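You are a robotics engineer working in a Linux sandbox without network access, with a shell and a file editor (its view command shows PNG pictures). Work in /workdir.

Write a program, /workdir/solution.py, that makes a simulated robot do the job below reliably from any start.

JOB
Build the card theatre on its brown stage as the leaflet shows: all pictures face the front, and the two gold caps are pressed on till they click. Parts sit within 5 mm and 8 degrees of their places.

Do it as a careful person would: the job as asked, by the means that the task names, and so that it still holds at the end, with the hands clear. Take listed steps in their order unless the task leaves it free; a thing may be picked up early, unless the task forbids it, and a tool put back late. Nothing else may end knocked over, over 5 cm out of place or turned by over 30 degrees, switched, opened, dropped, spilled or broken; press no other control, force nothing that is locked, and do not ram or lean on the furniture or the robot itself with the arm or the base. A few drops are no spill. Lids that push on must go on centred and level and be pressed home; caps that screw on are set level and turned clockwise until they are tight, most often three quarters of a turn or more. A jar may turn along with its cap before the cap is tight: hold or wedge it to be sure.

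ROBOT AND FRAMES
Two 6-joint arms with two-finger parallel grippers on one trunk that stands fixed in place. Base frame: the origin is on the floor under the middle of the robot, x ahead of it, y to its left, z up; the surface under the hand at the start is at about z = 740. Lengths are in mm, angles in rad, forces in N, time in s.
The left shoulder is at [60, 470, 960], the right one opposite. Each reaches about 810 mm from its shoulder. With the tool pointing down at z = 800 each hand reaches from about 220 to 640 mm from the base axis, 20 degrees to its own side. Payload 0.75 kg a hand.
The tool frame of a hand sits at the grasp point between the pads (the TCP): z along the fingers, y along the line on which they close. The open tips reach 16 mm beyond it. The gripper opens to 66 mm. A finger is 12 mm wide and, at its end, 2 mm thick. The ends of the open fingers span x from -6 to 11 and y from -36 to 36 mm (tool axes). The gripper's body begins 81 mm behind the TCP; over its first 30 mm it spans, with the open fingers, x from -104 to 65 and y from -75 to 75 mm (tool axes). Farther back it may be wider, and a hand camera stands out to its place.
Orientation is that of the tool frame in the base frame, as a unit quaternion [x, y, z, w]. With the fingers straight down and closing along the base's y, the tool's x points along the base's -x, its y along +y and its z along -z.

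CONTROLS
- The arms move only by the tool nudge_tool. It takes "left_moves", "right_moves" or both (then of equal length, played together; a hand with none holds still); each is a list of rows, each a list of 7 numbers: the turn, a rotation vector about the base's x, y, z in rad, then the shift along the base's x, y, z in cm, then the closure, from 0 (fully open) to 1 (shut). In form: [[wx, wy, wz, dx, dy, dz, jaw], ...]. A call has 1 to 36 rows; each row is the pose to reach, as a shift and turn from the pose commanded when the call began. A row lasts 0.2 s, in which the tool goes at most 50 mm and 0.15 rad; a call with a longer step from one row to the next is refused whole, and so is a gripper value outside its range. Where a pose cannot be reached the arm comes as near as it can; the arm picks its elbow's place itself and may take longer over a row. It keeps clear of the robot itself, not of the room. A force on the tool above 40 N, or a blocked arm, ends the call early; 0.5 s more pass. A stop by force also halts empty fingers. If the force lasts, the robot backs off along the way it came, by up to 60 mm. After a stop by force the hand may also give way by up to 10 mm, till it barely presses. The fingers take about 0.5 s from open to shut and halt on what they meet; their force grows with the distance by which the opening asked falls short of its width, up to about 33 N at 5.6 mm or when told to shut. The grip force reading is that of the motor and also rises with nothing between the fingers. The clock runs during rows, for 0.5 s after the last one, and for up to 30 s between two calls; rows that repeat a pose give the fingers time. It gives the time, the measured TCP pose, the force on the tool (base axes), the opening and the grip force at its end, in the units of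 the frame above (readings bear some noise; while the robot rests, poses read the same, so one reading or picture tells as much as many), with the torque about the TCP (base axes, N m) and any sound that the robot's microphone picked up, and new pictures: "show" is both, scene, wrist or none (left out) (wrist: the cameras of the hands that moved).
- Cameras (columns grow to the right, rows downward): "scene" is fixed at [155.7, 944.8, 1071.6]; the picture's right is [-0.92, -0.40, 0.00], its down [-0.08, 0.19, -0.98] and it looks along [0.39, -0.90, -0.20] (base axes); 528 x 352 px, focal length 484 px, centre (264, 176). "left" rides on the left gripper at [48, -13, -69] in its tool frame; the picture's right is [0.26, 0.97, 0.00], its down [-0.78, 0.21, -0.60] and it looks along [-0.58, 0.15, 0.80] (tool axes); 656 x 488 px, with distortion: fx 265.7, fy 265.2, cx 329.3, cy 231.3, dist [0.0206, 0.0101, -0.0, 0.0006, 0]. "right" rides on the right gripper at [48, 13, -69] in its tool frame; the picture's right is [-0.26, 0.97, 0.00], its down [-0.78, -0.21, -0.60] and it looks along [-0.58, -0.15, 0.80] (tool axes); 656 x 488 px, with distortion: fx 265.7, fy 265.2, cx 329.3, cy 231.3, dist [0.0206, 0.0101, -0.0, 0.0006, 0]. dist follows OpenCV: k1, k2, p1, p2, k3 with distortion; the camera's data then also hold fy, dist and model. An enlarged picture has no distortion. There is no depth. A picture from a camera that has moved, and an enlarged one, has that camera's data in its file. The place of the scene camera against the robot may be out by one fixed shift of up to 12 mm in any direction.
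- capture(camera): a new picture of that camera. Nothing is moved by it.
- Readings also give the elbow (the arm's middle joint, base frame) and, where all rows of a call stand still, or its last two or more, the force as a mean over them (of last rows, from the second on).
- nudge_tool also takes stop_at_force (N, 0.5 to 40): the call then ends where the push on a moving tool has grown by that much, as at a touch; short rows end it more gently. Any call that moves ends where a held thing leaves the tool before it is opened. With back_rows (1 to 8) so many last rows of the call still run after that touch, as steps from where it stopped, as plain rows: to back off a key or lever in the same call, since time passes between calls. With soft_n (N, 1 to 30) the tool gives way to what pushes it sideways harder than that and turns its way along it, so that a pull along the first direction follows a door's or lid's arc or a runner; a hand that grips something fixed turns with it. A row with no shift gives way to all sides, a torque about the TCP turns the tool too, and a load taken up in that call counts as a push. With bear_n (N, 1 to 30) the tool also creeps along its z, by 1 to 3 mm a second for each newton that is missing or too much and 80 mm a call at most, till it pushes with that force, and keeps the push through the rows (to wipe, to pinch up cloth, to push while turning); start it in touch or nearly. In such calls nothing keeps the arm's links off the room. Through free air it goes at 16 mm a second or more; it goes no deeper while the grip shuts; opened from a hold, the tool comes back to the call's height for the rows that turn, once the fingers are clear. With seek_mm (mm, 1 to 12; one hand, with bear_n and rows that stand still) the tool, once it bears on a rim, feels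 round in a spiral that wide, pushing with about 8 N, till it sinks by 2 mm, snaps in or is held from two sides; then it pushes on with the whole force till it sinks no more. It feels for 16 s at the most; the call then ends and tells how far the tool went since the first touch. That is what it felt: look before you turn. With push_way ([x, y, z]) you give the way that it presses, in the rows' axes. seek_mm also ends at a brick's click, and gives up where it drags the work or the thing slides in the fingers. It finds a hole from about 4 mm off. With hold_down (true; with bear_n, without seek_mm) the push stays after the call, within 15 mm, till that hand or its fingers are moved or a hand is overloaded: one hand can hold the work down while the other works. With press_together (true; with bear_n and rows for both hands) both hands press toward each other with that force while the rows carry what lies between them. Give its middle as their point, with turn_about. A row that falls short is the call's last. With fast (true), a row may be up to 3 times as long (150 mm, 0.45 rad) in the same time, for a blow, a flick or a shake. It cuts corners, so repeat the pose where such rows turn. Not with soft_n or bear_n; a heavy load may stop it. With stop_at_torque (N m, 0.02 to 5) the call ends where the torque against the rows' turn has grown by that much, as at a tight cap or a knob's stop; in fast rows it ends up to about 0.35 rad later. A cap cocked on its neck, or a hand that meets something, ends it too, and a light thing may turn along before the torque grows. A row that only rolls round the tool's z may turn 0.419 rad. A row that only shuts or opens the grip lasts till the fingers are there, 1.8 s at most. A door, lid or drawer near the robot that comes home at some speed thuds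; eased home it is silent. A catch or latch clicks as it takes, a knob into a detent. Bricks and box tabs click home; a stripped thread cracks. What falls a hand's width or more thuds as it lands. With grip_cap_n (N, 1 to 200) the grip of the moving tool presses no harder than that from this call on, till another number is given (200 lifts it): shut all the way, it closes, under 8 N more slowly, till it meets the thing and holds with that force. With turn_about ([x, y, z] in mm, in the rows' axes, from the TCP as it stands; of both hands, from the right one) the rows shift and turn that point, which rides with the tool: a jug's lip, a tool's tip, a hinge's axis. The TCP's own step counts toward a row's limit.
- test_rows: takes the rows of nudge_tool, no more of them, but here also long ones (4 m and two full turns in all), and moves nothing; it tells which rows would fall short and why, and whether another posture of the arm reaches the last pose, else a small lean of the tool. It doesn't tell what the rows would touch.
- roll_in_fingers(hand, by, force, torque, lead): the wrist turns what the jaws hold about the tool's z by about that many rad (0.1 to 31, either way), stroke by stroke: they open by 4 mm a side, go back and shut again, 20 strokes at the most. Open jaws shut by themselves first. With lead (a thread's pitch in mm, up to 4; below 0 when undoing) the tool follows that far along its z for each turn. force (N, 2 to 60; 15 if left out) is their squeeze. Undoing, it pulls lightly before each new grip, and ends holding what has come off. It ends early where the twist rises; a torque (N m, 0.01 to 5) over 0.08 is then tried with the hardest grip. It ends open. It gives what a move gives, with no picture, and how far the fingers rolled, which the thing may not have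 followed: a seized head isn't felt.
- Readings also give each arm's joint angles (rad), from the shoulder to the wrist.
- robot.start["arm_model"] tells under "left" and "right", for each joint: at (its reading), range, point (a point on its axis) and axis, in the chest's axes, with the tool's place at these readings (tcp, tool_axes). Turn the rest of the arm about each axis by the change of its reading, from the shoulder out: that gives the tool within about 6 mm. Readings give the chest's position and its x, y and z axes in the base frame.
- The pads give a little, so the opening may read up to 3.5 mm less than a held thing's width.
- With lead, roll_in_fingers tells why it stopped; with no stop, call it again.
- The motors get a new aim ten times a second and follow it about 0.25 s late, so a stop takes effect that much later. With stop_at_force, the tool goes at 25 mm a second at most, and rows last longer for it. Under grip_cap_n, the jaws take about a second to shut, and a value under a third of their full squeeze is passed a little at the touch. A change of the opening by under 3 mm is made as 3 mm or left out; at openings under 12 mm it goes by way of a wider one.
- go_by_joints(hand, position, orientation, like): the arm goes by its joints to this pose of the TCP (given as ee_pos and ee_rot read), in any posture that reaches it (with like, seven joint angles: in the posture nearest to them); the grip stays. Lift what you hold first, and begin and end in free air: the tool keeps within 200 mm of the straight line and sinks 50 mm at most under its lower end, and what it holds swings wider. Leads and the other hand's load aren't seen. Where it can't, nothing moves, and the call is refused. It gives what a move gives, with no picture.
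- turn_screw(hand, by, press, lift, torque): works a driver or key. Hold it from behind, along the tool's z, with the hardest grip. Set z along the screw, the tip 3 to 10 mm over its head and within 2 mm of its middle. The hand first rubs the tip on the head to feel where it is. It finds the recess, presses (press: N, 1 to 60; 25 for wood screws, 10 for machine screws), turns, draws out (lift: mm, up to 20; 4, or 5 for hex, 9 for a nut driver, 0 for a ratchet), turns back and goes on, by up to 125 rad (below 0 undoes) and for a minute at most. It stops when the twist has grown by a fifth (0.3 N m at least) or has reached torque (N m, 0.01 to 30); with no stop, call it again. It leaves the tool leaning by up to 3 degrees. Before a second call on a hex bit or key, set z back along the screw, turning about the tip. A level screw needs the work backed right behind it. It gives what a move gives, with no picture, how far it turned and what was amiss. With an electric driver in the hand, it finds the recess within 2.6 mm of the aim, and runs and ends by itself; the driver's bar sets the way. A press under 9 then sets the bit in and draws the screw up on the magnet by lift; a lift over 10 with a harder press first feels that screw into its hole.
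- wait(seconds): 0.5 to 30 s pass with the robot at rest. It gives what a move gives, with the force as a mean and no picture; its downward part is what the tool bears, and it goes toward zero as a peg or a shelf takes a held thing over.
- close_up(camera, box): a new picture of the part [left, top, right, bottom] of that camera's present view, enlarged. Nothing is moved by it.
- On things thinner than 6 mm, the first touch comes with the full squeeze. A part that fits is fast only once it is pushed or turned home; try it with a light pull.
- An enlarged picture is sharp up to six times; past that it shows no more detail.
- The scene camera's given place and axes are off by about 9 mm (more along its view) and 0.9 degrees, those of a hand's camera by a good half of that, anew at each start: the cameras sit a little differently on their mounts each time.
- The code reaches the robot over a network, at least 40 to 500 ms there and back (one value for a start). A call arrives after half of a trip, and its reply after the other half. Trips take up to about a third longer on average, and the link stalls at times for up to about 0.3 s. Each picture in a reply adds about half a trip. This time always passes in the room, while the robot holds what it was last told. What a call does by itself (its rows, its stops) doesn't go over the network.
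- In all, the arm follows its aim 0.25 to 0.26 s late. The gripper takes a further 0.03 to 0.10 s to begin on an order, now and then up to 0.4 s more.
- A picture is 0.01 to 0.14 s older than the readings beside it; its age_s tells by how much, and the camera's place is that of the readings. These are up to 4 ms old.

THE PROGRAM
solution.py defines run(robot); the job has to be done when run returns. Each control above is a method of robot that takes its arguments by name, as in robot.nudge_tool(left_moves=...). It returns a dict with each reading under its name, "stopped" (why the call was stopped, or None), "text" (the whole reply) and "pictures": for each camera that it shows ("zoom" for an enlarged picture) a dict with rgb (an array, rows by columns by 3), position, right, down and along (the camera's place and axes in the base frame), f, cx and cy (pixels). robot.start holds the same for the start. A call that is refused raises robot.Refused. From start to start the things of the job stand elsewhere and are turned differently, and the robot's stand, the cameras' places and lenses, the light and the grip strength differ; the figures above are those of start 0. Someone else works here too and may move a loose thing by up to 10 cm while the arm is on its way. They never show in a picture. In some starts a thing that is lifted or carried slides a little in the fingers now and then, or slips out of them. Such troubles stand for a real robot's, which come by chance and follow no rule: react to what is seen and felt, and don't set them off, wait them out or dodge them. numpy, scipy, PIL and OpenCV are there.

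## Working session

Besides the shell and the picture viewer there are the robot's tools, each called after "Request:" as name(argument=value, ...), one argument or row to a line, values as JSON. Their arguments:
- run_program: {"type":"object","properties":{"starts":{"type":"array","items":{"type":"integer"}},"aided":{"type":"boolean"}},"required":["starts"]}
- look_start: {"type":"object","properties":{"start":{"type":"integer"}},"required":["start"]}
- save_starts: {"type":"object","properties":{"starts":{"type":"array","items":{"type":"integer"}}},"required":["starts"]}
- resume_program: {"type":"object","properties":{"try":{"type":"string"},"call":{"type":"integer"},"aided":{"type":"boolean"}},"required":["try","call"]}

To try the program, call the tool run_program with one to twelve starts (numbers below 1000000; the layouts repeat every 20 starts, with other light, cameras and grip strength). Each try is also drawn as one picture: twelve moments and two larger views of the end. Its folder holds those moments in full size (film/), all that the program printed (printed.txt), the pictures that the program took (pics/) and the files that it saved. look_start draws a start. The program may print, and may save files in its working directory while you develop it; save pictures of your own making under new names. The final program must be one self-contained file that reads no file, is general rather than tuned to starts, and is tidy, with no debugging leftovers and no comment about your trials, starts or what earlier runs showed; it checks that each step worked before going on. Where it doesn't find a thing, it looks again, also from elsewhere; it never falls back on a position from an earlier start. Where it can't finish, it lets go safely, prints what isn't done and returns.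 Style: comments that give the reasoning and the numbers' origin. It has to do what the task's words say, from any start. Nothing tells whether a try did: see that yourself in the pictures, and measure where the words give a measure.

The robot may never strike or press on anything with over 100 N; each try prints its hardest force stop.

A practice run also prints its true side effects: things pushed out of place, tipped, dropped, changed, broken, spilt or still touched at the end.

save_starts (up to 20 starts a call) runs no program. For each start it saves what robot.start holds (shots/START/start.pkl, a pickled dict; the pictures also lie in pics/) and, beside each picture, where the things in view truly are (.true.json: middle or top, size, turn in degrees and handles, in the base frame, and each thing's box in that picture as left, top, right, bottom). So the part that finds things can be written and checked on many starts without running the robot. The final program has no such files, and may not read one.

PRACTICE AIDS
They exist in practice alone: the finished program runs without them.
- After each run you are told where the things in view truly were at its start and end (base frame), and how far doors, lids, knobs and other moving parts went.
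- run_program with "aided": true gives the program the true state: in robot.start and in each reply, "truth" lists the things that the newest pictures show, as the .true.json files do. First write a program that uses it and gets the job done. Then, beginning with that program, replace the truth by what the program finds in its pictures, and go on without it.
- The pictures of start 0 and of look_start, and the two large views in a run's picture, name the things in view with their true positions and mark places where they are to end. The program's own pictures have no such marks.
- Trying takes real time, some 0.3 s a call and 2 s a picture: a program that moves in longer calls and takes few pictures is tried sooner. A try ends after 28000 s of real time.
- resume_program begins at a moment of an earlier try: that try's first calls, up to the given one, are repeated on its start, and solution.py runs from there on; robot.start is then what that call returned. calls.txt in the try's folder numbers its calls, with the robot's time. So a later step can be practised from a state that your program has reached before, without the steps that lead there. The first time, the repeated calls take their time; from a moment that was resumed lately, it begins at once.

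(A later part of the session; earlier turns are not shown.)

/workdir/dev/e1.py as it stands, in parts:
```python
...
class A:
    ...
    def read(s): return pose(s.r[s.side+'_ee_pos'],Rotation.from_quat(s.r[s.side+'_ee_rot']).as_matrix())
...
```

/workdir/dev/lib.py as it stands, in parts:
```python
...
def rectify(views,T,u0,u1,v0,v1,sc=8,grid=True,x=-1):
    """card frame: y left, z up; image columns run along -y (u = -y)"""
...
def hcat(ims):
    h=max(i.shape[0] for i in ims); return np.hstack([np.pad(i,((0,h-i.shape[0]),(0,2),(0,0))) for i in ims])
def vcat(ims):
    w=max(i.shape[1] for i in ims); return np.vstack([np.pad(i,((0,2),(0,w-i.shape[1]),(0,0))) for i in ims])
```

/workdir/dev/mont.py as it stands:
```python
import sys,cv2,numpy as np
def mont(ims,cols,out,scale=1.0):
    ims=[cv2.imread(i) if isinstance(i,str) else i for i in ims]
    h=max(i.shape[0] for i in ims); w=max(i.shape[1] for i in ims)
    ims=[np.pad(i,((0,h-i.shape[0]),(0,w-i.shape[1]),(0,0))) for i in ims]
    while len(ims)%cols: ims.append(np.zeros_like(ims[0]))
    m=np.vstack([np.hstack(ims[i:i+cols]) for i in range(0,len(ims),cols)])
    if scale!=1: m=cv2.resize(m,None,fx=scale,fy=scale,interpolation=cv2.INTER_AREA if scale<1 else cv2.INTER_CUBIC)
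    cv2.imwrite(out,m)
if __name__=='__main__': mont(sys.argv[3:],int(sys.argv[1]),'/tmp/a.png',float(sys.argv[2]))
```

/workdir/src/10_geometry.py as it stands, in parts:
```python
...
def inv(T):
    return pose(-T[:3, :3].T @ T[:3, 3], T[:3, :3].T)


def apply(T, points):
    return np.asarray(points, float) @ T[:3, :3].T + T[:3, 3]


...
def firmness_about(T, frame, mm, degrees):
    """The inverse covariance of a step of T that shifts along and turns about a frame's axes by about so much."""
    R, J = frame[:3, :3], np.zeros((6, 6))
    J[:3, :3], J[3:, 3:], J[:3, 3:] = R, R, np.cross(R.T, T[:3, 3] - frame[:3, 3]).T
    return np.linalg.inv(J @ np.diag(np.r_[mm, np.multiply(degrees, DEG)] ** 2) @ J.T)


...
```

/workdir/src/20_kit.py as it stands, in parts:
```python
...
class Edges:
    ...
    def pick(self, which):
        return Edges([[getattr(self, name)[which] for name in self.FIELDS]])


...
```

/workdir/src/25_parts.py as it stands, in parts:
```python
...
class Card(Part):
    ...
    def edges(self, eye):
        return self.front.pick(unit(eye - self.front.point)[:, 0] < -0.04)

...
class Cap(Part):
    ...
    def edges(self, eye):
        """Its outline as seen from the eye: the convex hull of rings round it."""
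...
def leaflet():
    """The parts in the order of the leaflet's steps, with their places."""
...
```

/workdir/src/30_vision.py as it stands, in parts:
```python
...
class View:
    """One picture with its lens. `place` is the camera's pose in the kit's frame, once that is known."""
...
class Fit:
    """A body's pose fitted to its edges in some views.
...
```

```bash
cd /workdir && cat src/50_scene.py src/55_plan.py
```

```text
# ----------------------------------------------------------------------------------------------
# The scene: where everything is, what is in the way, and how to look at it
# ----------------------------------------------------------------------------------------------

class Scene:
    # Space to keep out of, as blocks: the leaflet behind the board and whatever stands beside it.
    AROUND = [(215, 600, -260, 260, 290), (-400, 600, 440, 900, 75), (-400, 600, -900, -440, 75)]
    # The deck that carries the arms, in the base frame.
    DECK = (-400, 190, -700, 700, 835)

    def __init__(self, robot):
        self.robot, self.parts, self.rng = robot, leaflet(), np.random.default_rng(0)
        self.calibration = Calibration()
        self.hands = [Hand(robot, side, self.calibration) for side in ("left", "right")]
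        self.surveyed = False

    def other(self, hand):
        return self.hands[hand is self.hands[0]]

    def whereabouts(self, but=None):
        """The parts that have been found, with their present poses."""
        held = {hand.load: hand.tool @ hand.grip for hand in self.hands if hand.load}
        return [(part, held.get(part, part.pose)) for part in self.parts if part.pose is not None and part is not but]

    # ---- room to move

    def clearance(self, balls, but=None):
        def to_blocks(points, blocks):
            b = np.array(blocks, float)[:, None]
            beyond = np.maximum(np.maximum(b[..., 0:4:2] - points[:, :2], points[:, :2] - b[..., 1:4:2]), 0)
            return np.sqrt((beyond ** 2).sum(2) + np.maximum(points[:, 2] - b[..., 4], 0) ** 2).min(0)

        unseen = [] if self.surveyed else [(*rack[:4], WALL_HEIGHT + 5) for rack in RACKS]
        points = balls[:, :3]
        room = np.minimum(to_blocks(points, BLOCKS + self.AROUND + unseen), points[:, 2])
        room = np.minimum(room, to_blocks(apply(self.calibration.kit_pose(), points), [self.DECK]))
        least = (room - balls[:, 3]).min()
        for part, T in self.whereabouts(but):
            least = min(least, (part.distance(apply(inv(T), points)) - balls[:, 3]).min())
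        return least

    def travel(self, hand, goal, margin=14):
        """Go to a pose by the shortest of some detours, upward and toward the robot, that has room all along."""
        start, other = hand.tool, self.other(hand).balls()
        body = hand.body(max(hand.gap, OPENING * (1 - hand.jaw)))
        if hand.load:
            body = np.r_[body, np.c_[apply(hand.grip, hand.load.points), np.ones(len(hand.load.points))]]

        def room(T):
            balls = hand.balls(T, body)
            return min(self.clearance(balls, hand.load), gap_between(balls, other) - 15) if hand.at_ease(T) else -99

        ends, best = [(start[:3, 3], room(start)), (goal[:3, 3], room(goal))], (-margin / 2, None, None)
        top = max(start[2, 3], goal[2, 3])
        detours = [(up, back) for up in (0, 20, 45, 75, 110, 150) for back in (0, 40, 100, 180)]
        for detour in [None] + sorted(detours, key=lambda d: d[0] + 0.6 * d[1]):
            corners = [start, goal]
            if detour:
                corners[1:1] = [shifted(T, (top + detour[0] - T[2, 3]) * EZ) for T in corners]
                middle = moved(corners[1], step_between(corners[1], corners[2]) / 2)
                corners.insert(2, shifted(middle, -detour[1] * EX))
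            path = [hand.drawn_in(T) for A, B in zip(corners, corners[1:]) for T in line_to(A, B, 9, 0.04)]
            rooms, spare = [], 0
            for T in path:
                rooms.append(room(T))
                # Near the ends there can be no more room than the ends have.
                need = min([margin] + [r - 1.5 + 0.2 * np.linalg.norm(T[:3, 3] - p) for p, r in ends])
                spare = min(spare, rooms[-1] - need)
                if spare <= best[0]:
                    break
            if spare > best[0]:
                best = spare, path, rooms
            if spare == 0:
                break
        _, path, rooms = best
        if path is None:
            raise Setback(f"the {hand.side} hand has no free way")
        # The arm cuts corners by about one row's length, so rows are short where room is scarce.
        rows, i = [], -1
        while i < len(path) - 1:
            i = min(i + int(np.clip(min(rooms[max(i - 1, 0):i + 6]) / 11, 1, 3)), len(path) - 1)
            rows.append(path[i])
        hand.move(rows)

    # ---- looking

    def hidden(self, hand, eye, points, but=None, other=None):
        """Which points this hand's camera can't see from the eye."""
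        hidden = behind_blocks(eye, points) | behind_balls(eye, points, self.other(hand).balls() if other is None else other)
        for part, T in self.whereabouts(but):
            hidden |= part.hides(apply(inv(T), eye), apply(inv(T), points))
        return hidden

    def picture(self, hand, points=None):
        """A new picture, enlarged to these points if given."""
        if points is None:
            view = hand.view = View(self.robot.capture(camera=hand.side)["pictures"][hand.side])
        else:
            at, size = hand.view.project(apply(inv(hand.tool @ hand.mount), points)), hand.view.size
            half = size * np.clip(((np.ptp(at, axis=0) + 40) / size).max(), 0.25, 0.8) / 2
            middle = np.clip((at.min(0) + at.max(0)) / 2, half, size - half)
            box = np.r_[middle - half, middle + half].astype(int).tolist()
            view = View(self.robot.close_up(camera=hand.side, box=box)["pictures"]["zoom"])
        view.mask_fingers(hand.mount, hand.gap)
        view.place, view.hand = hand.tool @ hand.mount, hand
        return view

    def look(self, hand, points=None):
        hand.rest_a_moment()
        view = self.picture(hand, points)
        self.locate(hand, view)
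        return view

    def locate(self, hand, view, start=None):
        """Find the camera's pose from the kit's edges, and learn from it. Returns whether that worked."""
        c = self.calibration
        guess = inv(hand.true_pose(c.state) @ hand.mount)
        H = np.array([step_between(guess, inv(hand.true_pose(c.state + 1e-5 * e) @ hand.mount)) / 1e-5
                      for e in np.eye(len(c.state))]).T
        rest = H[:, hand.own][:, 6:] * c.REST
        expected = H @ c.covariance @ H.T + rest @ rest.T
        firmness = np.linalg.inv(expected)
        start = inv(view.place) if start is None else start
        edges = KIT_EDGES.pick(view.shows(view.project(apply(start, KIT_EDGES.point)), -60))
        sights = [(view, np.eye(4), edges.pick(~self.hidden(hand, inv(start)[:3, 3], edges.point)))]
        fit = Fit(sights, guess, firmness, (6, 3, 1.5), start)
        for _ in range(12):
            if fit.share > 0.7 or fit.expected < 60:
                break
            start = moved(guess, np.linalg.cholesky(expected) @ self.rng.standard_normal(6))
            fit = max(fit, Fit(sights, guess, firmness, (12, 6, 3, 1.5), start), key=lambda f: f.found * f.share)
        step = step_between(guess, fit.pose)
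        if fit.share < 0.55 or fit.found < 60 or step @ firmness @ step > 100:
            return False
        gain = c.covariance @ H.T @ firmness
        c.state = c.state + gain @ step
        c.covariance = c.covariance - gain @ (expected - np.linalg.inv(fit.firmness)) @ gain.T
        view.place, model = inv(fit.pose), hand.true_pose(c.state)
        hand.rest, hand.rest_at = step_between(model, view.place @ inv(hand.mount)), model[:3, 3]
        return True

    def sights(self, part, T, views):
        """The part's edges that each view can show, if it is at about this pose."""
        sights = []
        for view in views:
            eye = view.place[:3, 3]
            edges = part.edges(apply(inv(T), eye))
            sights.append((view, view.place, edges.pick(~self.hidden(view.hand, eye, apply(T, edges.point), part))))
        return sights

    @staticmethod
    def facing(hand, target, azimuth, elevation, distance):
        """The tool pose whose camera has a target in the free part of its picture, just beside the fingers' ends."""
        sight = rot_z(azimuth) @ rot_y(elevation) @ EX
        R = rot_z(azimuth) @ rot_y(elevation + 17 * DEG - 90 * DEG) @ FINGERS_DOWN
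        return pose(target - distance * sight - R @ hand.mount[:3, 3], R)

    def free_for(self, hand, T, others):
        balls = hand.balls(T, hand.body(OPENING))
        return (hand.at_ease(T) and hand.stretch(T) < hand.STRETCH - 10 and self.clearance(balls) > 18
                and all(gap_between(balls, other) > 40 for other in others))

    def viewpoint(self, hand, part, T, others):
        """From where this hand sees most of a part at the pose T, while the other one is at others[0]."""
        front = np.arctan2(T[1, 0], T[0, 0]) if isinstance(part, Card) else 0
        best = (0, None)
        for azimuth in -hand.sign * np.arange(0, 76, 15) * DEG:
            for elevation in np.array([22, 32, 42, 54]) * DEG:
                for distance in (170, 210, 260, 320, 390):
                    tool = self.facing(hand, apply(T, part.middle), azimuth, elevation, distance)
                    if distance < 2.3 * part.radius or not self.free_for(hand, tool, others):
                        continue
                    eye = apply(tool, hand.mount[:3, 3])
                    seen = 1 - self.hidden(hand, eye, apply(T, part.points), part, others[0]).mean()
                    # From about 35 degrees aside, a card's shift and its lean both show.
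                    worth = seen * np.cos(abs(azimuth - front) - 35 * DEG) * np.cos(elevation - 30 * DEG) / (distance + 150)
                    best = max(best, (worth, tool), key=lambda b: b[0])
                    break
        if best[1] is None:
            raise Setback(f"there is no view of the {part.name}")
        return best[1]

    # ---- finding things

    def find_kit(self):
        """Look over the table from high up with both hands, and calibrate their cameras on the way."""
        for hand in self.hands:
            hand.set_aim()
        for ahead, turn in ((15, 30), (28, 15), (5, 45), (20, 0)):
            for hand in sorted(self.hands, key=lambda h: h.sign * h.pose[1, 3]):
                T = pose((310, 190 * hand.sign, 1070), rot_z(-hand.sign * turn * DEG) @ rot_y(-ahead * DEG) @ FINGERS_DOWN)
                hand.follow(line_to(hand.pose, T, 35, 0.12))
            if all([self.first_look(hand) for hand in self.hands]):
                return
        raise Setback("the theatre's board isn't to be seen")

    def first_look(self, hand):
        hand.rest_a_moment()
        picture = self.robot.capture(camera=hand.side)["pictures"][hand.side]
        mount, share = find_mount(picture, hand.gap, hand.mount)
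        if share < 0.75:
            return False
        hand.mount, c = mount, self.calibration
        view = hand.view = View(picture)
        view.mask_fingers(mount, hand.gap)
        view.place = hand.tool @ mount
        first, to_camera = not c.state.any(), inv(hand.pose @ mount)
        rough = [inv(view.place)]
        if first:
            places = np.array([to_camera @ pose((x, y, MAT_HEIGHT), rot_z(a * DEG)) for x in range(330, 720, 15)
                               for y in range(-270, 271, 15) for a in (-20, -10, 0, 10, 20)])
            score = likeness(view, colour_features(cv2.GaussianBlur(view.rgb, (0, 0), 4)), places)
            rough = places[np.argsort(-score)[:12:4]]
        for kit in rough:
            kit = match_colours(view, kit, np.array([20, 20, 8, 0.06, 0.06, 0.06]), self.rng)
            if first:
                seen = inv(to_camera) @ kit
                c.kit = pose((*seen[:2, 3], MAT_HEIGHT), rot_z(np.arctan2(seen[1, 0], seen[0, 0])))
            if self.locate(hand, view, kit):
                return True
        return False

    def find_cards(self):
        """Look at each rack's front and rear rows, from more sides while cards are missing."""
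        for ahead, azimuth, elevation in ((-75, 15, 50), (45, 20, 42), (-75, -15, 55), (45, -15, 50), (-60, 35, 45),
                                          (-60, 0, 62), (40, 0, 55)):
            for hand, rack in zip(self.hands, RACKS):
                target = np.array([ahead, np.mean(rack[2:4]), 40])
                stands = [self.facing(hand, target, hand.sign * azimuth * DEG, elevation * DEG, far) for far in (280, 230)]
                stands = [T for T in stands if self.free_for(hand, T, [self.other(hand).balls()])]
                missing = [p for p in self.parts if isinstance(p, Card) and p.pose is None]
                if missing and stands:
                    self.travel(hand, stands[0])
                    view = self.look(hand)
                    # Of two equal cards, a rack's own goes to the place on its side.
                    for card in sorted(missing, key=lambda p: -hand.sign * p.goal[1, 3]):
                        self.search_rack(card, rack, view)
        self.surveyed = True

    def search_rack(self, card, rack, view):
        floor = RACK_TOP - SLOT_DEPTH
        taken = [(T[0, 3], T[1, 3], part.foot) for part, T in self.whereabouts()]
        spots = [(x, y, floor) for x in RACK_ROWS for y in np.arange(rack[2] + card.foot, rack[3] - card.foot, 1.5)
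                 if not any(abs(x - a) < 20 and abs(y - b) < card.foot + foot for a, b, foot in taken)]
        if not spots:
            return
        # A card has about 2 degrees of play in its slot.
        places = np.array([pose(spot, rot_y(lean * DEG)) for spot in spots for lean in (-1.7, 0, 1.7)])
        edges = card.front.pick(card.front.point[:, 2] > SLOT_DEPTH + 2)
        score = evidence(view, edges, places, lambda points: np.zeros(len(points), bool), 1.6)
        fit = self.fit_standing(card, places[score.argmax()], [view])
        if score.max() > 0.15 and fit.share > 0.68 and fit.found > 35:
            card.pose = fit.pose

    def fit_standing(self, card, T, views):
        firmness = firmness_about(T, T @ pose(6 * EZ), (0.3, 2, 0.3), (0.3, 1.5, 0.3))
        return Fit(self.sights(card, T, views), T, firmness, (4, 2, 1.5))

    def search_caps(self, view):
        """Poses of the loose caps that a view shows: gold spots that have a cap's outline."""
        x, y = np.meshgrid(np.arange(-260, 200, 2.0), np.arange(-260, 260, 2.0))
        ground = np.where(np.abs(x) < BOARD_DEPTH / 2, 0, -BOARD_THICKNESS)
        for x0, x1, y0, y1, top in BLOCKS:
            ground = np.where((x > x0) & (x < x1) & (y > y0) & (y < y1), top, ground)
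        points = np.stack([x, y, ground + Cap.middle[2]], -1)
        at = view.pixels(points)
        r, g, b = np.moveaxis(view.sample(at), -1, 0)
        gold = np.clip((g - b) / (g + 20) - 0.3, 0, 0.3) * (r > g) * view.shows(at)
        score = ndimage.gaussian_filter(gold, 2.2) - ndimage.gaussian_filter(gold, 7)
        peaks = np.argwhere((score == ndimage.maximum_filter(score, 9)) & (score > 0.04))
        found = []
        for i, j in sorted(peaks, key=lambda p: -score[tuple(p)])[:10]:
            if not any(part.hides(apply(inv(T), view.place[:3, 3]), apply(inv(T), points[i, j][None]))[0]
                       for part, T in self.whereabouts() if isinstance(part, Card) or part.built):
                fit = self.fit_cap(pose(points[i, j] - Cap.middle), [view])
                if fit.share > 0.65 and fit.found > 10:
                    found.append(fit.pose)
        return found

    def fit_cap(self, T, views):
        firmness = firmness_about(T, T, (4, 4, 0.2), (0.2, 0.2, 0.01))
        sights = [(view, view.place, self.parts[0].edges(apply(inv(T), view.place[:3, 3]))) for view in views]
        return Fit(sights, T, firmness, (6, 3, 2))

# ----------------------------------------------------------------------------------------------
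# Choosing hands and grips
# ----------------------------------------------------------------------------------------------

LEANS = np.arange(0, 41) * DEG
LEANING = np.array([pose(rotation=rot_y(-lean)) for lean in LEANS])


class Hold:
    """One way for a hand to hold a part. grip: the tool's pose in the part's frame.

    Fingers that pinch a card flat have their wrist in the card's plane, and the rear rows can lie beyond its
    reach. Then the fingers take the card a little askew, and bring it to its slot leaning toward the robot.
    """

    def __init__(self, scene, hand, part, grip):
        self.scene, self.hand, self.part, self.grip = scene, hand, part, grip
        self.pinch = apply(grip, PINCH)
        self.askew, self.taking = self.least_lean(part.pose, self.pinch)
        self.lean, self.placing = self.least_lean(part.above_goal(0), part.seat)
        # Far from the middle, weight and push would turn the part in the fingers; near the rim it slips out.
        self.cost = (0.5 * ((self.pinch[1] - part.middle[1]) / 50) ** 2 + 0.4 * (1 + grip[2, 2])
                     + 0.06 * max(part.distance_to_rim(self.pinch) + 15, 0))

    def least_lean(self, T, pivot):
        tools = T @ pose(pivot) @ LEANING @ pose(-pivot) @ self.grip
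        within = np.maximum(*(self.hand.stretch(pose(up * EZ) @ tools) for up in (-10, 15))) <= self.hand.STRETCH
        return (LEANS[within.argmax()], tools[within.argmax()]) if within.any() else (np.inf, tools[0])

    def strain(self, T):
        return 0.5 * (max(self.hand.stretch(T) - 560, 0) / 37) ** 2

    def crowding(self, T, gap):
        """A cost for having little room at a pose."""
        body = self.hand.body(gap)
        bulk = body[body[:, 3] > 5]
        room = min(self.scene.clearance(self.hand.balls(T, body), self.part),
                   (self.part.distance(apply(self.grip, bulk[:, :3])) - bulk[:, 3]).min())
        return (max(12 - room, 0) / 9) ** 2 if room > 2 and self.hand.at_ease(T) else np.inf

    def cost_to_take(self, roughly=False):
        if self.askew > self.part.most_askew:
            return np.inf
        cost = (self.askew / (10 * DEG)) ** 2 + self.strain(self.taking)
        return cost if roughly else cost + self.crowding(self.taking, self.part.opening)

    def cost_to_place(self, roughly=False):
        part = self.part
        if self.lean > part.most_lean:
            return np.inf
        cost = (self.lean / (10 * DEG)) ** 2 + 0.5 * (self.lean > part.UPRIGHT) + self.strain(self.placing)
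        if roughly:
            return cost
        T = part.above_goal(-part.sinks(self.lean), self.lean)
        upper = apply(T, part.points[part.points[:, 2] > 20])
        if self.lean > part.UPRIGHT and self.scene.clearance(np.c_[upper, np.ones(len(upper))], part) < 0:
            cost += 20
        return cost + self.crowding(T @ self.grip, part.opening)


def cheapest(options, cost, count=1):
    """The cheapest few options, as (cost, option). cost(option, True) is quick and never too high."""
    best = []
    for least, i in sorted((cost(option, True), i) for i, option in enumerate(options)):
        if least == np.inf or len(best) == count and least >= best[-1][0]:
            break
        best = sorted(best + [(cost(options[i], False), options[i])], key=lambda b: b[0])[:count]
    return [b for b in best if b[0] < np.inf]


def plan(scene, part):
    """The holds that bring a part to its place: one, or two if it is better passed to the other hand."""
    holds = [[Hold(scene, hand, part, grip) for grip in part.grips(hand.sign)] for hand in scene.hands]
    ways = [(cost, [hold]) for cost, hold in
            cheapest(holds[0] + holds[1], lambda h, roughly: h.cost + h.cost_to_take(roughly) + h.cost_to_place(roughly))]
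    passing = 3.0
    if isinstance(part, Card) and (not ways or ways[0][0] > passing):
        def covering(hold):
            body = hold.hand.body(part.opening + 6)
            return np.c_[apply(hold.grip, body[:, :3]), body[:, 3]]

        def cost_to_pass(pair, roughly):
            (a, _, giver), (b, _, taker) = pair
            room = 20 if roughly else gap_between(giver, taker)
            return passing + a + b + (max(12 - room, 0) / 6) ** 2 if room > 5 else np.inf

        for givers, takers in (holds, holds[::-1]):
            # The two hands come from either side, which keeps their motors apart.
            givers, takers = ([h for h in some if h.grip[2, 2] > -0.9] for some in (givers, takers))
            givers = [(c, h, covering(h)) for c, h in cheapest(givers, lambda h, r: h.cost + h.cost_to_take(r), 150)]
            takers = [(c, h, covering(h)) for c, h in cheapest(takers, lambda h, r: h.cost + h.cost_to_place(r), 150)] \
                if givers else []
            ways += [(cost, [pair[0][1], pair[1][1]]) for cost, pair in
                     cheapest([(a, b) for a in givers for b in takers], cost_to_pass)]
    if not ways:
        raise Setback(f"no hand can bring the {part.name} to its place")
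    return min(ways, key=lambda way: way[0])[1]
```

```bash
cd /workdir && cat dev/lib.py dev/dbg.py dev/e6.py dev/fake.py dev/ov.py; ls start0/pics shots/6 shots/6/pics
```

```text
import glob,json,pickle,os,sys,time
sys.path.insert(0,'/workdir/dev')
for _f in sorted(glob.glob('/workdir/src/*.py')): exec(compile(open(_f).read(),_f,'exec'))
from mont import mont
np.set_printoptions(precision=2,suppress=True,linewidth=200)
LAY=[(550,85),(450,-115),(600,-65),(600,35),(600,35),(500,-115),(500,-15),(450,-65),(500,-15),(400,-65),(500,85),(550,-65),(600,35),(500,-15),(500,85),(550,35),(550,-15),(450,35),(450,35),(400,-115)]
def loadpic(f):
    j=json.load(open(f.replace('.png','.json'))); j['rgb']=cv2.imread(f)[:,:,::-1].copy(); return j
def campose(p):
    u,_,v=np.linalg.svd(np.array([p['right'],p['down'],p['along']]).T); return pose(p['position'],u@v)
def kitpose(s): return pose((*LAY[s%20],756))
def drawfit(fit,view,sc=2,im=None):
    if im is None: im=cv2.resize(view.rgb[:,:,::-1].astype(np.uint8),None,fx=sc,fy=sc,interpolation=cv2.INTER_CUBIC)
    for s,cam in fit.searches:
        if s.view is not view: continue
        at=view.project(apply(inv(cam)@fit.pose,s.edges.point))
        for p,h in zip(at,s.hit): cv2.circle(im,tuple((((p+.5)*sc-.5)*16).astype(int)),18,(0,170,0) if h else (255,0,255),-1,cv2.LINE_AA,4)
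    return im
def zooms_after(f):
    d=os.path.dirname(f); n=int(os.path.basename(f)[:3]); out=[]
    while os.path.exists(f'{d}/{n+1:03d}_zoom.png'): n+=1; out.append(f'{d}/{n:03d}_zoom.png')
    return out
def darkmask(v):
    m=(cv2.GaussianBlur(v.rgb,(0,0),2).max(2)<75)&(np.ptp(cv2.GaussianBlur(v.rgb,(0,0),2),axis=2)<22)
    m=cv2.morphologyEx(m.astype(np.uint8),cv2.MORPH_OPEN,np.ones((9,9),np.uint8)); v.blind=cv2.dilate(m,np.ones((15,15),np.uint8))
def fitviews(views,kit,reaches=(4,2,1)):
    for _ in range(2):
        eye=inv(kit)[:3,3]; E=KIT_EDGES.pick(~behind_blocks(eye,KIT_EDGES.point))
        fit=Fit([(v,np.eye(4),E) for v in views],kit,np.diag([1e-3]*3+[10.]*3),reaches); kit=fit.pose
    for v in views: v.place=inv(kit)
    return fit
def rectify(views,T,u0,u1,v0,v1,sc=8,grid=True,x=-1):
    """card frame: y left, z up; image columns run along -y (u = -y)"""
    U,V=np.meshgrid(np.arange(u0,u1,1/sc),np.arange(v1,v0,-1/sc)); pts=apply(T,np.stack([x+0*U,-U,V],-1)); im=np.zeros(U.shape+(3,),np.float32)
    for v in views:
        px=v.pixels(pts); m=((px>0)&(px<v.size-1)).all(-1); im[m]=v.sample(px)[m]
    im=im[:,:,::-1].astype(np.uint8).copy()
    if grid:
        for u in range(int(np.ceil(u0/5))*5,int(u1),5):
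            for w in range(int(np.ceil(v0/5))*5,int(v1),5):
                cv2.circle(im,(round((u-u0)*sc),round((v1-w)*sc)),2 if u%10==0 and w%10==0 else 1,(255,0,0),-1)
            if u%10==0: cv2.putText(im,str(u),(round((u-u0)*sc)-10,12),0,.45,(0,0,0),1)
        for w in range(0,int(v1),10): cv2.putText(im,str(w),(0,round((v1-w)*sc)+4),0,.45,(0,0,0),1)
    return im
def hcat(ims):
    h=max(i.shape[0] for i in ims); return np.hstack([np.pad(i,((0,h-i.shape[0]),(0,2),(0,0))) for i in ims])
def vcat(ims):
    w=max(i.shape[1] for i in ims); return np.vstack([np.pad(i,((0,2),(0,w-i.shape[1]),(0,0))) for i in ims])

# ---- dev hooks
import pickle, time, os, traceback
np.set_printoptions(precision=1,suppress=True,linewidth=200)
_LAST=[]; _N=[0]
_fit0=Fit.__init__
def _fit(self,*a,**k): _fit0(self,*a,**k); _LAST.append(self); del _LAST[:-20]
Fit.__init__=_fit
def S6(s): return s*[1,1,1,1/DEG,1/DEG,1/DEG]
def overlay(fit,name):
    ims=[]
    for s,cam in fit.searches:
        view=s.view; sc=2
        im=cv2.resize(view.rgb[:,:,::-1].astype(np.uint8),None,fx=sc,fy=sc,interpolation=cv2.INTER_CUBIC)
        at=view.project(apply(inv(cam)@fit.pose,s.edges.point))
        for p,h in zip(at,s.hit): cv2.circle(im,tuple((((np.clip(p,-99,2000)+.5)*sc-.5)*16).astype(int)),20,(255,255,0) if h else (255,0,255),-1,cv2.LINE_AA,4)
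        ims.append(cv2.resize(im[::-1,::-1],(984,732),interpolation=cv2.INTER_AREA))
    if ims:
        os.makedirs('ov',exist_ok=True); _N[0]+=1; cv2.imwrite(f'ov/{_N[0]:03d}_{name.replace(" ","_")}.jpg',np.hstack(ims)); return _N[0]
_loc0=Scene.locate
def _loc(self,hand,view,start=None):
    before=hand.tool; n=len(_LAST); del _LAST[:]; ok=_loc0(self,hand,view,start); f=max(_LAST,key=lambda f:f.found*f.share)
    print('    loc',hand.side[0],'OK' if ok else 'FAIL',f'f{view.f[0]:.0f} n{len(_LAST)} {f.found} {f.share:.2f}',S6(step_between(before,hand.tool)),'' if ok and f.share>.7 else overlay(f,'loc'))
    return ok
Scene.locate=_loc
_ev0=evidence
_EV=[0]
def evidence(*a): s=_ev0(*a); _EV[0]=s.max(); return s
_sr0=Scene.search_rack
def _sr(self,card,rack,view):
    del _LAST[:]; _sr0(self,card,rack,view)
    if _LAST and (card.pose is not None or _LAST[-1].share>.5): f=_LAST[-1]; print('    rack',card.name,'FOUND' if card.pose is not None else 'no',f'{_EV[0]:.2f} {f.found} {f.share:.2f}',f.pose[:3,3],rotvec(f.pose[:3,:3])/DEG)
Scene.search_rack=_sr
_send0=Arm.send
def _send(self,aims,**o):
    ok=_send0(self,aims,**o)
    extra=[l for l in self.reply['text'].split('\n') if not l.startswith(('t:','left_','right_','chest','left joints','right joints'))]
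    if extra or self.reply['stopped']: print('    !!',self.side,self.reply['t'],self.reply['stopped'],extra)
    return ok
Arm.send=_send
_LOG=[]; _TAG=['']; _T0=time.time()
_send1=Arm.send
def _send2(self,aims,**o):
    d=dict(side=self.side,aim0=self.aim,q0=self.q,sag=self.sag.copy(),aims=np.array(aims),tag=_TAG[0],shoulder=self.shoulder,w0=time.time()-_T0)
    ok=_send1(self,aims,**o); r=self.reply
    d.update(aim=self.aim,q=self.q,t=r['t'],F=r[self.side+'_wrist_force'],M=r[self.side+'_moment'],w1=time.time()-_T0); _LOG.append(d)
    return ok
Arm.send=_send2
_fol0=Arm.follow
def _fol(self,poses,**o):
    ok=_fol0(self,poses,**o); _LOG[-1]['want']=np.array(poses); return ok
Arm.follow=_fol
_set0=Arm.set_aim
def _set(self):
    d=dict(side=self.side,aim0=self.aim,q0=self.q,sag=self.sag.copy(),aims=[],tag='set',shoulder=self.shoulder,w0=time.time()-_T0); _set0(self); r=self.reply
    d.update(aim=self.aim,q=self.q,t=r['t'],F=r[self.side+'_wrist_force'],M=r[self.side+'_moment'],w1=time.time()-_T0); _LOG.append(d)
Arm.set_aim=_set
def savelog(): pickle.dump(_LOG,open('log.pkl','wb'))
def rd(h): r=h.reply; return f"t{r['t']:.0f} gap {h.gap} gf {r[h.side+'_grip_force']} F {r[h.side+'_wrist_force']}"
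def tru(h,name):
    return [(t['centre'],t['yaw'],t['tilt'],t['foot_top_z']) for t in (h.robot.capture(camera='scene').get('truth') or []) if name.split()[-1] in t['name'] and name.split()[0].replace('left','').replace('right','') in t['name']]
def sv(name,*views):
    for v in views: v.rgb=v.rgb.astype(np.uint8)
    pickle.dump([{k:x for k,x in v.__dict__.items() if k!='hand'} for v in views],open(name.replace(' ','_')+'.pkl','wb'))
    for v in views: v.rgb=v.rgb.astype(np.float32)
def measure(sc,hand,tag=None):
    part,viewer=hand.load,sc.other(hand)
    own=sc.look(hand)
    T=hand.tool@hand.grip
    zoom=sc.picture(viewer,apply(T,part.points))
    pinch=hand.tool@pose(PINCH)
    guess=shifted(T,T[:3,0]*(T[:3,0]@(pinch[:3,3]-T[:3,3])))
    firm=firmness_about(T,pinch,(2,.4,2),(3,3,2))
    fit=Fit(sc.sights(part,T,[zoom,own]),guess,firm,(8,4,2,1.5),T)
    n=overlay(fit,part.name)
    rel=inv(pinch)@fit.pose@inv(T)@pinch
    print('   meas',n,fit.found,f'{fit.share:.2f}',[(s.count,int(s.hit.sum())) for s,_ in fit.searches],'chg',S6(step_between(np.eye(4),rel)),'off plane',round(float(fit.pose[:3,0]@(pinch[:3,3]-fit.pose[:3,3])),2),'normal',pinch[:3,:3].T@fit.pose[:3,0]/DEG,'to goal',S6(step_between(part.goal,fit.pose)),rd(hand))
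    if tag: sv(part.name+tag,zoom,own); pickle.dump((fit.pose,hand.tool,hand.mount),open((part.name+tag).replace(' ','_')+'_T.pkl','wb'))
    hand.grip=inv(hand.tool)@fit.pose
    return fit.pose
def run(robot):
    sc=Scene(robot); sc.find_kit(); sc.find_cards(); print([p.name for p in sc.parts if p.pose is None])
    for part in sc.parts[2:]:
      try:
        hold=plan(sc,part)[0]; hand,grip,lean=hold.hand,hold.grip,hold.lean; viewer=sc.other(hand)
        print('==',part.name,hand.side,'tilt',np.degrees(np.arccos(-grip[2,2])),hold.pinch,hold.askew/DEG,lean/DEG)
        g=inv(part.pose)@hold.taking
        backed=lambda mm: part.pose@g@pose(-mm*EZ)
        sc.travel(hand,shifted(backed(50),-25*EX))
        hand.open_to(part.opening)
        others=[hand.balls(T) for T in (hold.placing,hand.tool,hold.taking,shifted(hold.placing,60*EZ))]
        sc.travel(viewer,sc.viewpoint(viewer,part,part.above_goal(3,lean),others)); viewer.open_to(OPENING)
        sc.look(viewer); z=sc.picture(viewer,apply(part.above_goal(0),part.points)); sc.locate(viewer,z)
        v=sc.look(hand); fit=sc.fit_standing(part,part.pose,[v]); print('  stand',overlay(fit,'stand'),fit.found,f'{fit.share:.2f}',S6(step_between(part.pose,fit.pose)))
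        if fit.share>.5: part.pose=fit.pose
        sc.travel(hand,backed(32)); hand.go_straight(backed(0),5); hand.shift_point(PINCH,apply(backed(0),PINCH))
        print('  at grasp',S6(step_between(backed(0),hand.tool)),rd(hand))
        hand.open_to(0); hand.load,hand.grip=part,inv(hand.tool)@part.pose
        print('  closed',S6(step_between(backed(0),hand.tool)),rd(hand))
        hand.go_straight(hand.drawn_in(shifted(hand.tool,26*EZ)),4); print('  lifted',rd(hand))
        sc.travel(hand,hand.drawn_in(part.above_goal(20,lean)@inv(hand.grip)))
        measure(sc,hand,'_h')
        want=part.above_goal(3,lean); hand.go_straight(want@inv(hand.grip),4)
        ends=np.array([[0,-part.foot,0],[0,part.foot,0]])
        for k in range(5):
            foot=hand.grip[:3,3]; hand.shift_point(foot,want[:3,3])
            T=measure(sc,hand)
            miss=apply(T,ends)-apply(want,ends)
            if np.abs(miss[:,:2]).max()<.8: break
            if np.abs(miss[0]-miss[1]).max()>1: hand.go_straight(want@inv(hand.grip),4)
        for d in (3,part.sinks(lean)):
            hand.shift_point(hand.grip[:3,3],part.above_goal(-d,lean)[:3,3]); T=measure(sc,hand)
        hand.open_to(part.opening); part.pose=part.goal; hand.load=None
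        hand.go_straight(hand.drawn_in(hand.tool@pose(-35*EZ)),6)
        z=sc.picture(viewer,apply(part.goal,part.points)); fit=Fit(sc.sights(part,part.goal,[z]),part.goal,firmness_about(part.goal,part.goal,(.4,1,2),(2,2,.5)),(6,3,1.5))
        print('  END',overlay(fit,'end'),fit.found,f'{fit.share:.2f}',S6(step_between(part.goal,fit.pose)),tru(hand,part.name)); part.pose=fit.pose; part.built=True
      except Setback as e:
        print('SETBACK',e); traceback.print_exc(); return
exec(open('/workdir/dev/lib.py').read())
RACKPOS={'blue waves':(-110,317),'duck':(-110,206),'left reeds':(-55,212),'blossom tree':(-55,312),'left rail':(0,272),'purple bunting':(55,272),'backdrop':(110,272),
'teal waves':(-110,-212),'frog':(-110,-292),'boat':(-110,-352),'right reeds':(-55,-212),'autumn tree':(-55,-312),'right rail':(0,-272),'cream bunting':(55,-272),'arch':(110,-272)}
class R0:
    start=pickle.load(open('/workdir/shots/0/start.pkl','rb'))
def fake(xy,cls=None):
    sc=(cls or Scene)(R0); sc.calibration.kit=pose((*xy,756)); sc.surveyed=True
    for p in sc.parts: p.pose=pose((*RACKPOS[p.name],4)) if p.name in RACKPOS else pose((-130,np.sign(p.goal[1,3])*60,0))
    return sc
def desc(h): return f"{h.hand.side[0]} t{np.degrees(np.arccos(-h.grip[2,2])):.0f} ({h.pinch[1]:.0f},{h.pinch[2]:.0f}) a{h.askew/DEG:.0f} L{h.lean/DEG:.0f}"
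import sys,glob,cv2,numpy as np,os
# ov.py run which(0|1|b) cols scale n n n
run=glob.glob(f'/workdir/runs/{sys.argv[1]}*')[0]; w=sys.argv[2]; cols=int(sys.argv[3]); sc=float(sys.argv[4]); ims=[]
for n in sys.argv[5:]:
    im=cv2.imread(glob.glob(f'{run}/ov/{int(n):03d}_*')[0])
    parts=[im[:,i:i+984] for i in range(0,im.shape[1],984)]
    for p in (parts if w=='b' else [parts[min(int(w),len(parts)-1)]]):
        p=cv2.resize(p,None,fx=sc,fy=sc,interpolation=cv2.INTER_AREA); cv2.putText(p,n,(4,18),0,.6,(0,0,255),2); ims.append(p)
while len(ims)%cols: ims.append(0*ims[0])
if os.path.exists('/tmp/a.png'): os.remove('/tmp/a.png')
cv2.imwrite('/tmp/a.png',np.vstack([np.hstack(ims[i:i+cols]) for i in range(0,len(ims),cols)]))
shots/6:
pics
start.pkl

shots/6/pics:
000_left.json
000_left.png
000_left.true.json
000_right.json
000_right.png
000_right.true.json
000_scene.json
000_scene.png
000_scene.true.json

start0/pics:
000_left.json
000_left.png
000_right.json
000_right.png
000_scene.json
000_scene.png
```

View /workdir/start0/pics/000_scene.png

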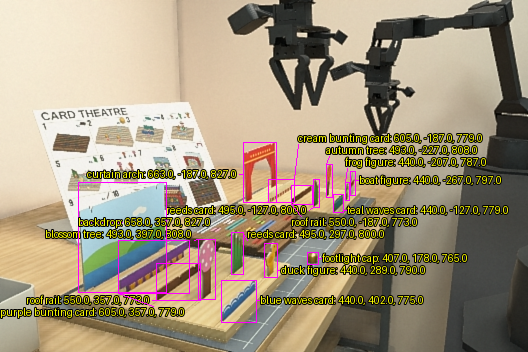

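```bash
cd /workdir && python3 -c "
import json
for t in json.load(open('shots/6/pics/000_scene.true.json')): print(t)
" | cut -c1-330; ls runs/019_start6 | tr '\n' ' '; ls pics | head -30
```

```text
time_s
things
arch_h.pkl arch_h_T.pkl autumn_tree_h.pkl autumn_tree_h_T.pkl backdrop_h.pkl backdrop_h_T.pkl blossom_tree_h.pkl blossom_tree_h_T.pkl blue_waves_h.pkl blue_waves_h_T.pkl boat_h.pkl boat_h_T.pkl calls.txt duck_h.pkl duck_h_T.pkl film film.png frog_h.pkl frog_h_T.pkl left_rail_h.pkl left_rail_h_T.pkl left_reeds_h.pkl left_reeds_h_T.pkl ov pics printed.txt purple_bunting_h.pkl purple_bunting_h_T.pkl right_rail_h.pkl right_rail_h_T.pkl right_reeds_h.pkl right_reeds_h_T.pkl solution.py teal_waves_h.pkl teal_waves_h_T.pkl 
```

```bash
cd /workdir && python3 -c "
import json
for t in json.load(open('shots/6/pics/000_scene.true.json'))['things']: print({k:v for k,v in t.items() if k!='box'})
" | cut -c1-260; ls -d runs/*/pics | head -20; ls runs/002_start1 runs/004_start6/pics | head -40
```

```text
{'name': 'blue waves card', 'centre': [390.0, 302.0, 775.0], 'size': [100.0, 2.0, 30.0], 'yaw': -90.0, 'tilt': 0, 'foot_top_z': [760.0, 790.0]}
{'name': 'teal waves card', 'centre': [390.0, -227.0, 779.0], 'size': [80.0, 2.0, 38.0], 'yaw': -90.0, 'tilt': 0, 'foot_top_z': [760.0, 798.0]}
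{'name': 'duck figure', 'centre': [390.0, 189.0, 790.0], 'size': [49.0, 2.0, 61.0], 'yaw': -90.0, 'tilt': 0, 'foot_top_z': [760.0, 821.0]}
{'name': 'frog figure', 'centre': [390.0, -307.0, 787.0], 'size': [29.0, 2.0, 55.0], 'yaw': -90.0, 'tilt': 0, 'foot_top_z': [760.0, 815.0]}
{'name': 'boat figure', 'centre': [390.0, -367.0, 797.0], 'size': [48.0, 2.0, 74.0], 'yaw': -90.0, 'tilt': 0, 'foot_top_z': [760.0, 834.0]}
{'name': 'reeds card', 'centre': [445.0, 197.0, 800.0], 'size': [34.0, 2.0, 80.0], 'yaw': -90.0, 'tilt': 0, 'foot_top_z': [760.0, 840.0]}
{'name': 'reeds card', 'centre': [445.0, -227.0, 800.0], 'size': [34.0, 2.0, 80.0], 'yaw': -90.0, 'tilt': 0, 'foot_top_z': [760.0, 840.0]}
{'name': 'blossom tree', 'centre': [443.0, 297.0, 808.0], 'size': [42.0, 2.0, 95.0], 'yaw': -90.0, 'tilt': 2, 'foot_top_z': [760.0, 855.0]}
{'name': 'autumn tree', 'centre': [443.0, -327.0, 808.0], 'size': [42.0, 2.0, 95.0], 'yaw': -90.0, 'tilt': 2, 'foot_top_z': [760.0, 855.0]}
{'name': 'backdrop', 'centre': [608.0, 257.0, 827.0], 'size': [200.0, 2.0, 135.0], 'yaw': -90.0, 'tilt': 1, 'foot_top_z': [760.0, 895.0]}
{'name': 'curtain arch', 'centre': [613.0, -287.0, 827.0], 'size': [200.0, 2.0, 135.0], 'yaw': -90.0, 'tilt': 2, 'foot_top_z': [760.0, 895.0]}
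{'name': 'roof rail', 'centre': [500.0, 257.0, 773.0], 'size': [156.0, 2.0, 27.0], 'yaw': -90.0, 'tilt': 0, 'foot_top_z': [760.0, 787.0]}
{'name': 'roof rail', 'centre': [500.0, -287.0, 773.0], 'size': [156.0, 2.0, 27.0], 'yaw': -90.0, 'tilt': 0, 'foot_top_z': [760.0, 787.0]}
{'name': 'purple bunting card', 'centre': [555.0, 257.0, 779.0], 'size': [180.0, 2.0, 38.0], 'yaw': -90.0, 'tilt': 0, 'foot_top_z': [760.0, 798.0]}
{'name': 'cream bunting card', 'centre': [555.0, -287.0, 779.0], 'size': [180.0, 2.0, 38.0], 'yaw': -90.0, 'tilt': 0, 'foot_top_z': [760.0, 798.0]}
{'name': 'footlight cap', 'centre': [375.0, 69.0, 765.0], 'size': [18.0, 18.0, 18.0], 'yaw': -90.0, 'tilt': 0, 'foot_top_z': [756.0, 774.0]}
runs/002_start1/pics
runs/004_start6/pics
runs/005_start6/pics
runs/006_start6/pics
runs/007_start6/pics
runs/008_start6/pics
runs/009_start9/pics
runs/010_start9/pics
runs/011_start6/pics
runs/012_start6/pics
runs/013_start6/pics
runs/014_start6/pics
runs/015_start6/pics
runs/016_start6/pics
runs/017_start22/pics
runs/017_start29/pics
runs/017_start31/pics
runs/018_start29/pics
runs/019_start6/pics
runs/020_start15/pics
runs/002_start1:
pics

runs/004_start6/pics:
000_left.json
000_left.png
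000_right.json
000_right.png
000_scene.json
000_scene.png
001_zoom.json
001_zoom.png
002_zoom.json
002_zoom.png
003_zoom.json
003_zoom.png
004_zoom.json
004_zoom.png
005_zoom.json
005_zoom.png
006_zoom.json
006_zoom.png
007_zoom.json
007_zoom.png
008_zoom.json
008_zoom.png
009_zoom.json
009_zoom.png
010_zoom.json
010_zoom.png
012_zoom.json
012_zoom.png
013_zoom.json
013_zoom.png
014_zoom.json
014_zoom.png
015_zoom.json
015_zoom.png
016_zoom.json
016_zoom.png
```

View /workdir/runs/019_start6/film.png

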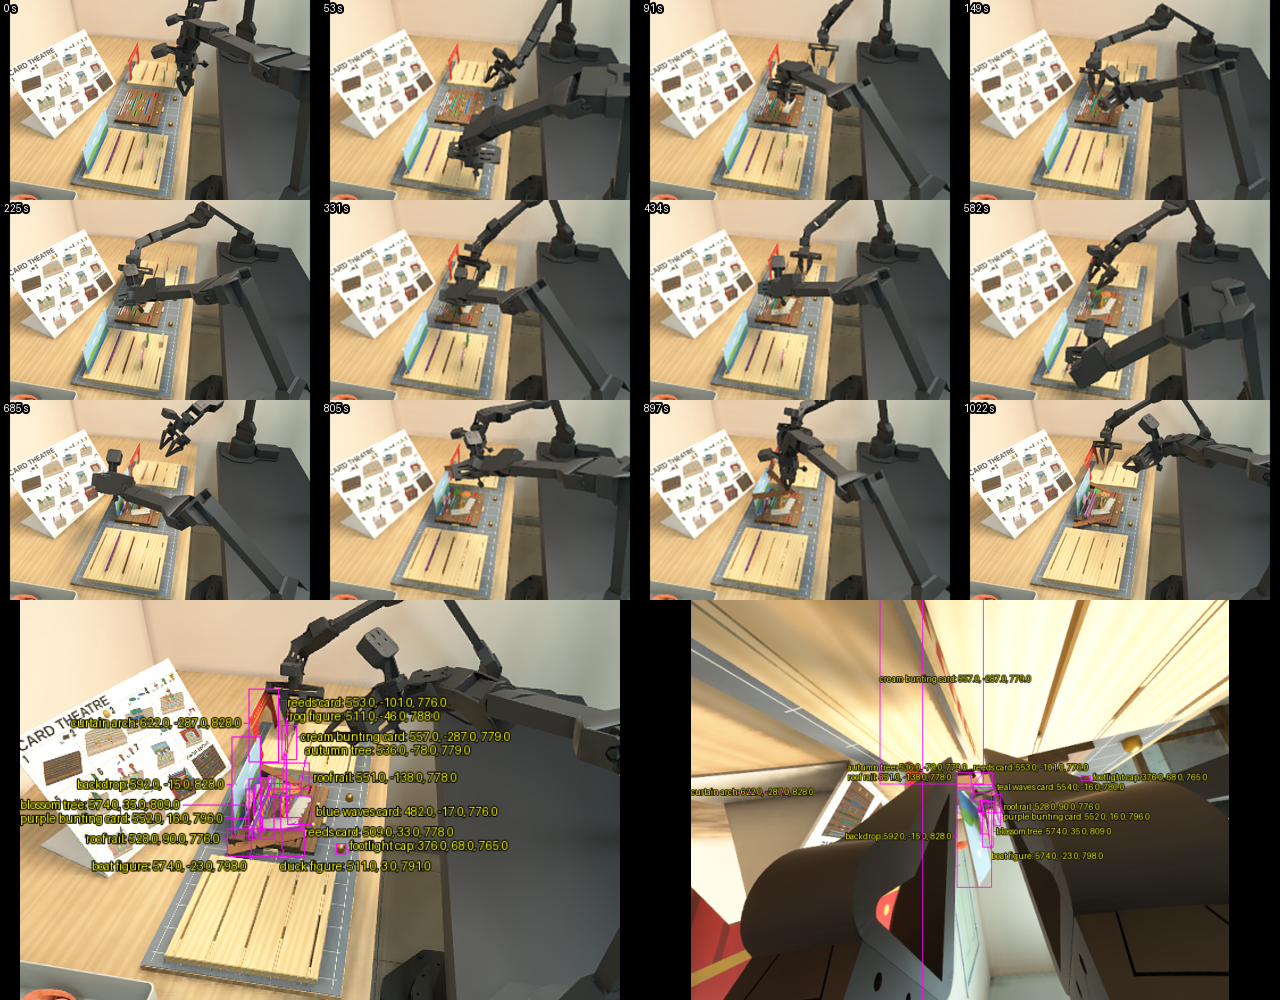

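```bash
cd /workdir && cat > dev/r1.py <<'EOF'
exec(open('/workdir/dev/lib.py').read())
def loadviews(f):
    out=[]
    for d in pickle.load(open(f,'rb')):
        v=View.__new__(View); v.__dict__.update(d); v.rgb=v.rgb.astype(np.float32); out.append(v)
    return out
P={p.name:p for p in leaflet()}
def show(name,sc=6,u=None,v=None,which=0,run='019_start6',tag='_h',draw=True):
    p=P[name]; vs=loadviews(f'runs/{run}/{name.replace(" ","_")}{tag}.pkl'); T,tool,mount=pickle.load(open(f'runs/{run}/{name.replace(" ","_")}{tag}_T.pkl','rb'))
    z=vs[which]; E=p.edges(apply(inv(T),z.place[:3,3])); E=E.pick(E.point[:,2]>6)
    fit=Fit([(z,z.place,E)],T,firmness_about(T,T,(3,3,3),(3,3,3)),(6,3,1.5)); T=fit.pose
    lo,hi=p.low+26,p.high-26
    u=u or (lo[0],hi[0]); v=v or (lo[1]-2,hi[1])
    im=rectify([z],T,u[0],u[1],v[0],v[1],sc)
    if draw:
      for q in p.front.point: cv2.circle(im,(round((-q[1]-u[0])*sc*16),round((v[1]-q[2])*sc*16)),14,(255,0,255),-1,cv2.LINE_AA,4)
    print(name,fit.found,round(fit.share,2),apply(inv(T),z.place[:3,3]),z.f[0])
    return im
EOF
cat > /tmp/t.py <<'EOF'
exec(open('/workdir/dev/r1.py').read())
im=vcat([hcat([show('blue waves',7),show('teal waves',7)]),show('left rail',8),show('right rail',8),show('purple bunting',7)])
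cv2.imwrite('/tmp/a.png',im)
EOF
rm -f /tmp/a.png; python3 /tmp/t.py
```

```text
blue waves 109 0.72 [-169.81  -94.81   82.94] 1066.1
teal waves 56 0.41 [-133.49   83.36   70.73] 1036.2
left rail 16 0.12 [-235.74   59.37  113.59] 889.5
right rail 51 0.38 [-208.28 -107.28   94.12] 814.8
purple bunting 227 0.57 [-215.17 -113.89  109.2 ] 792.3
```

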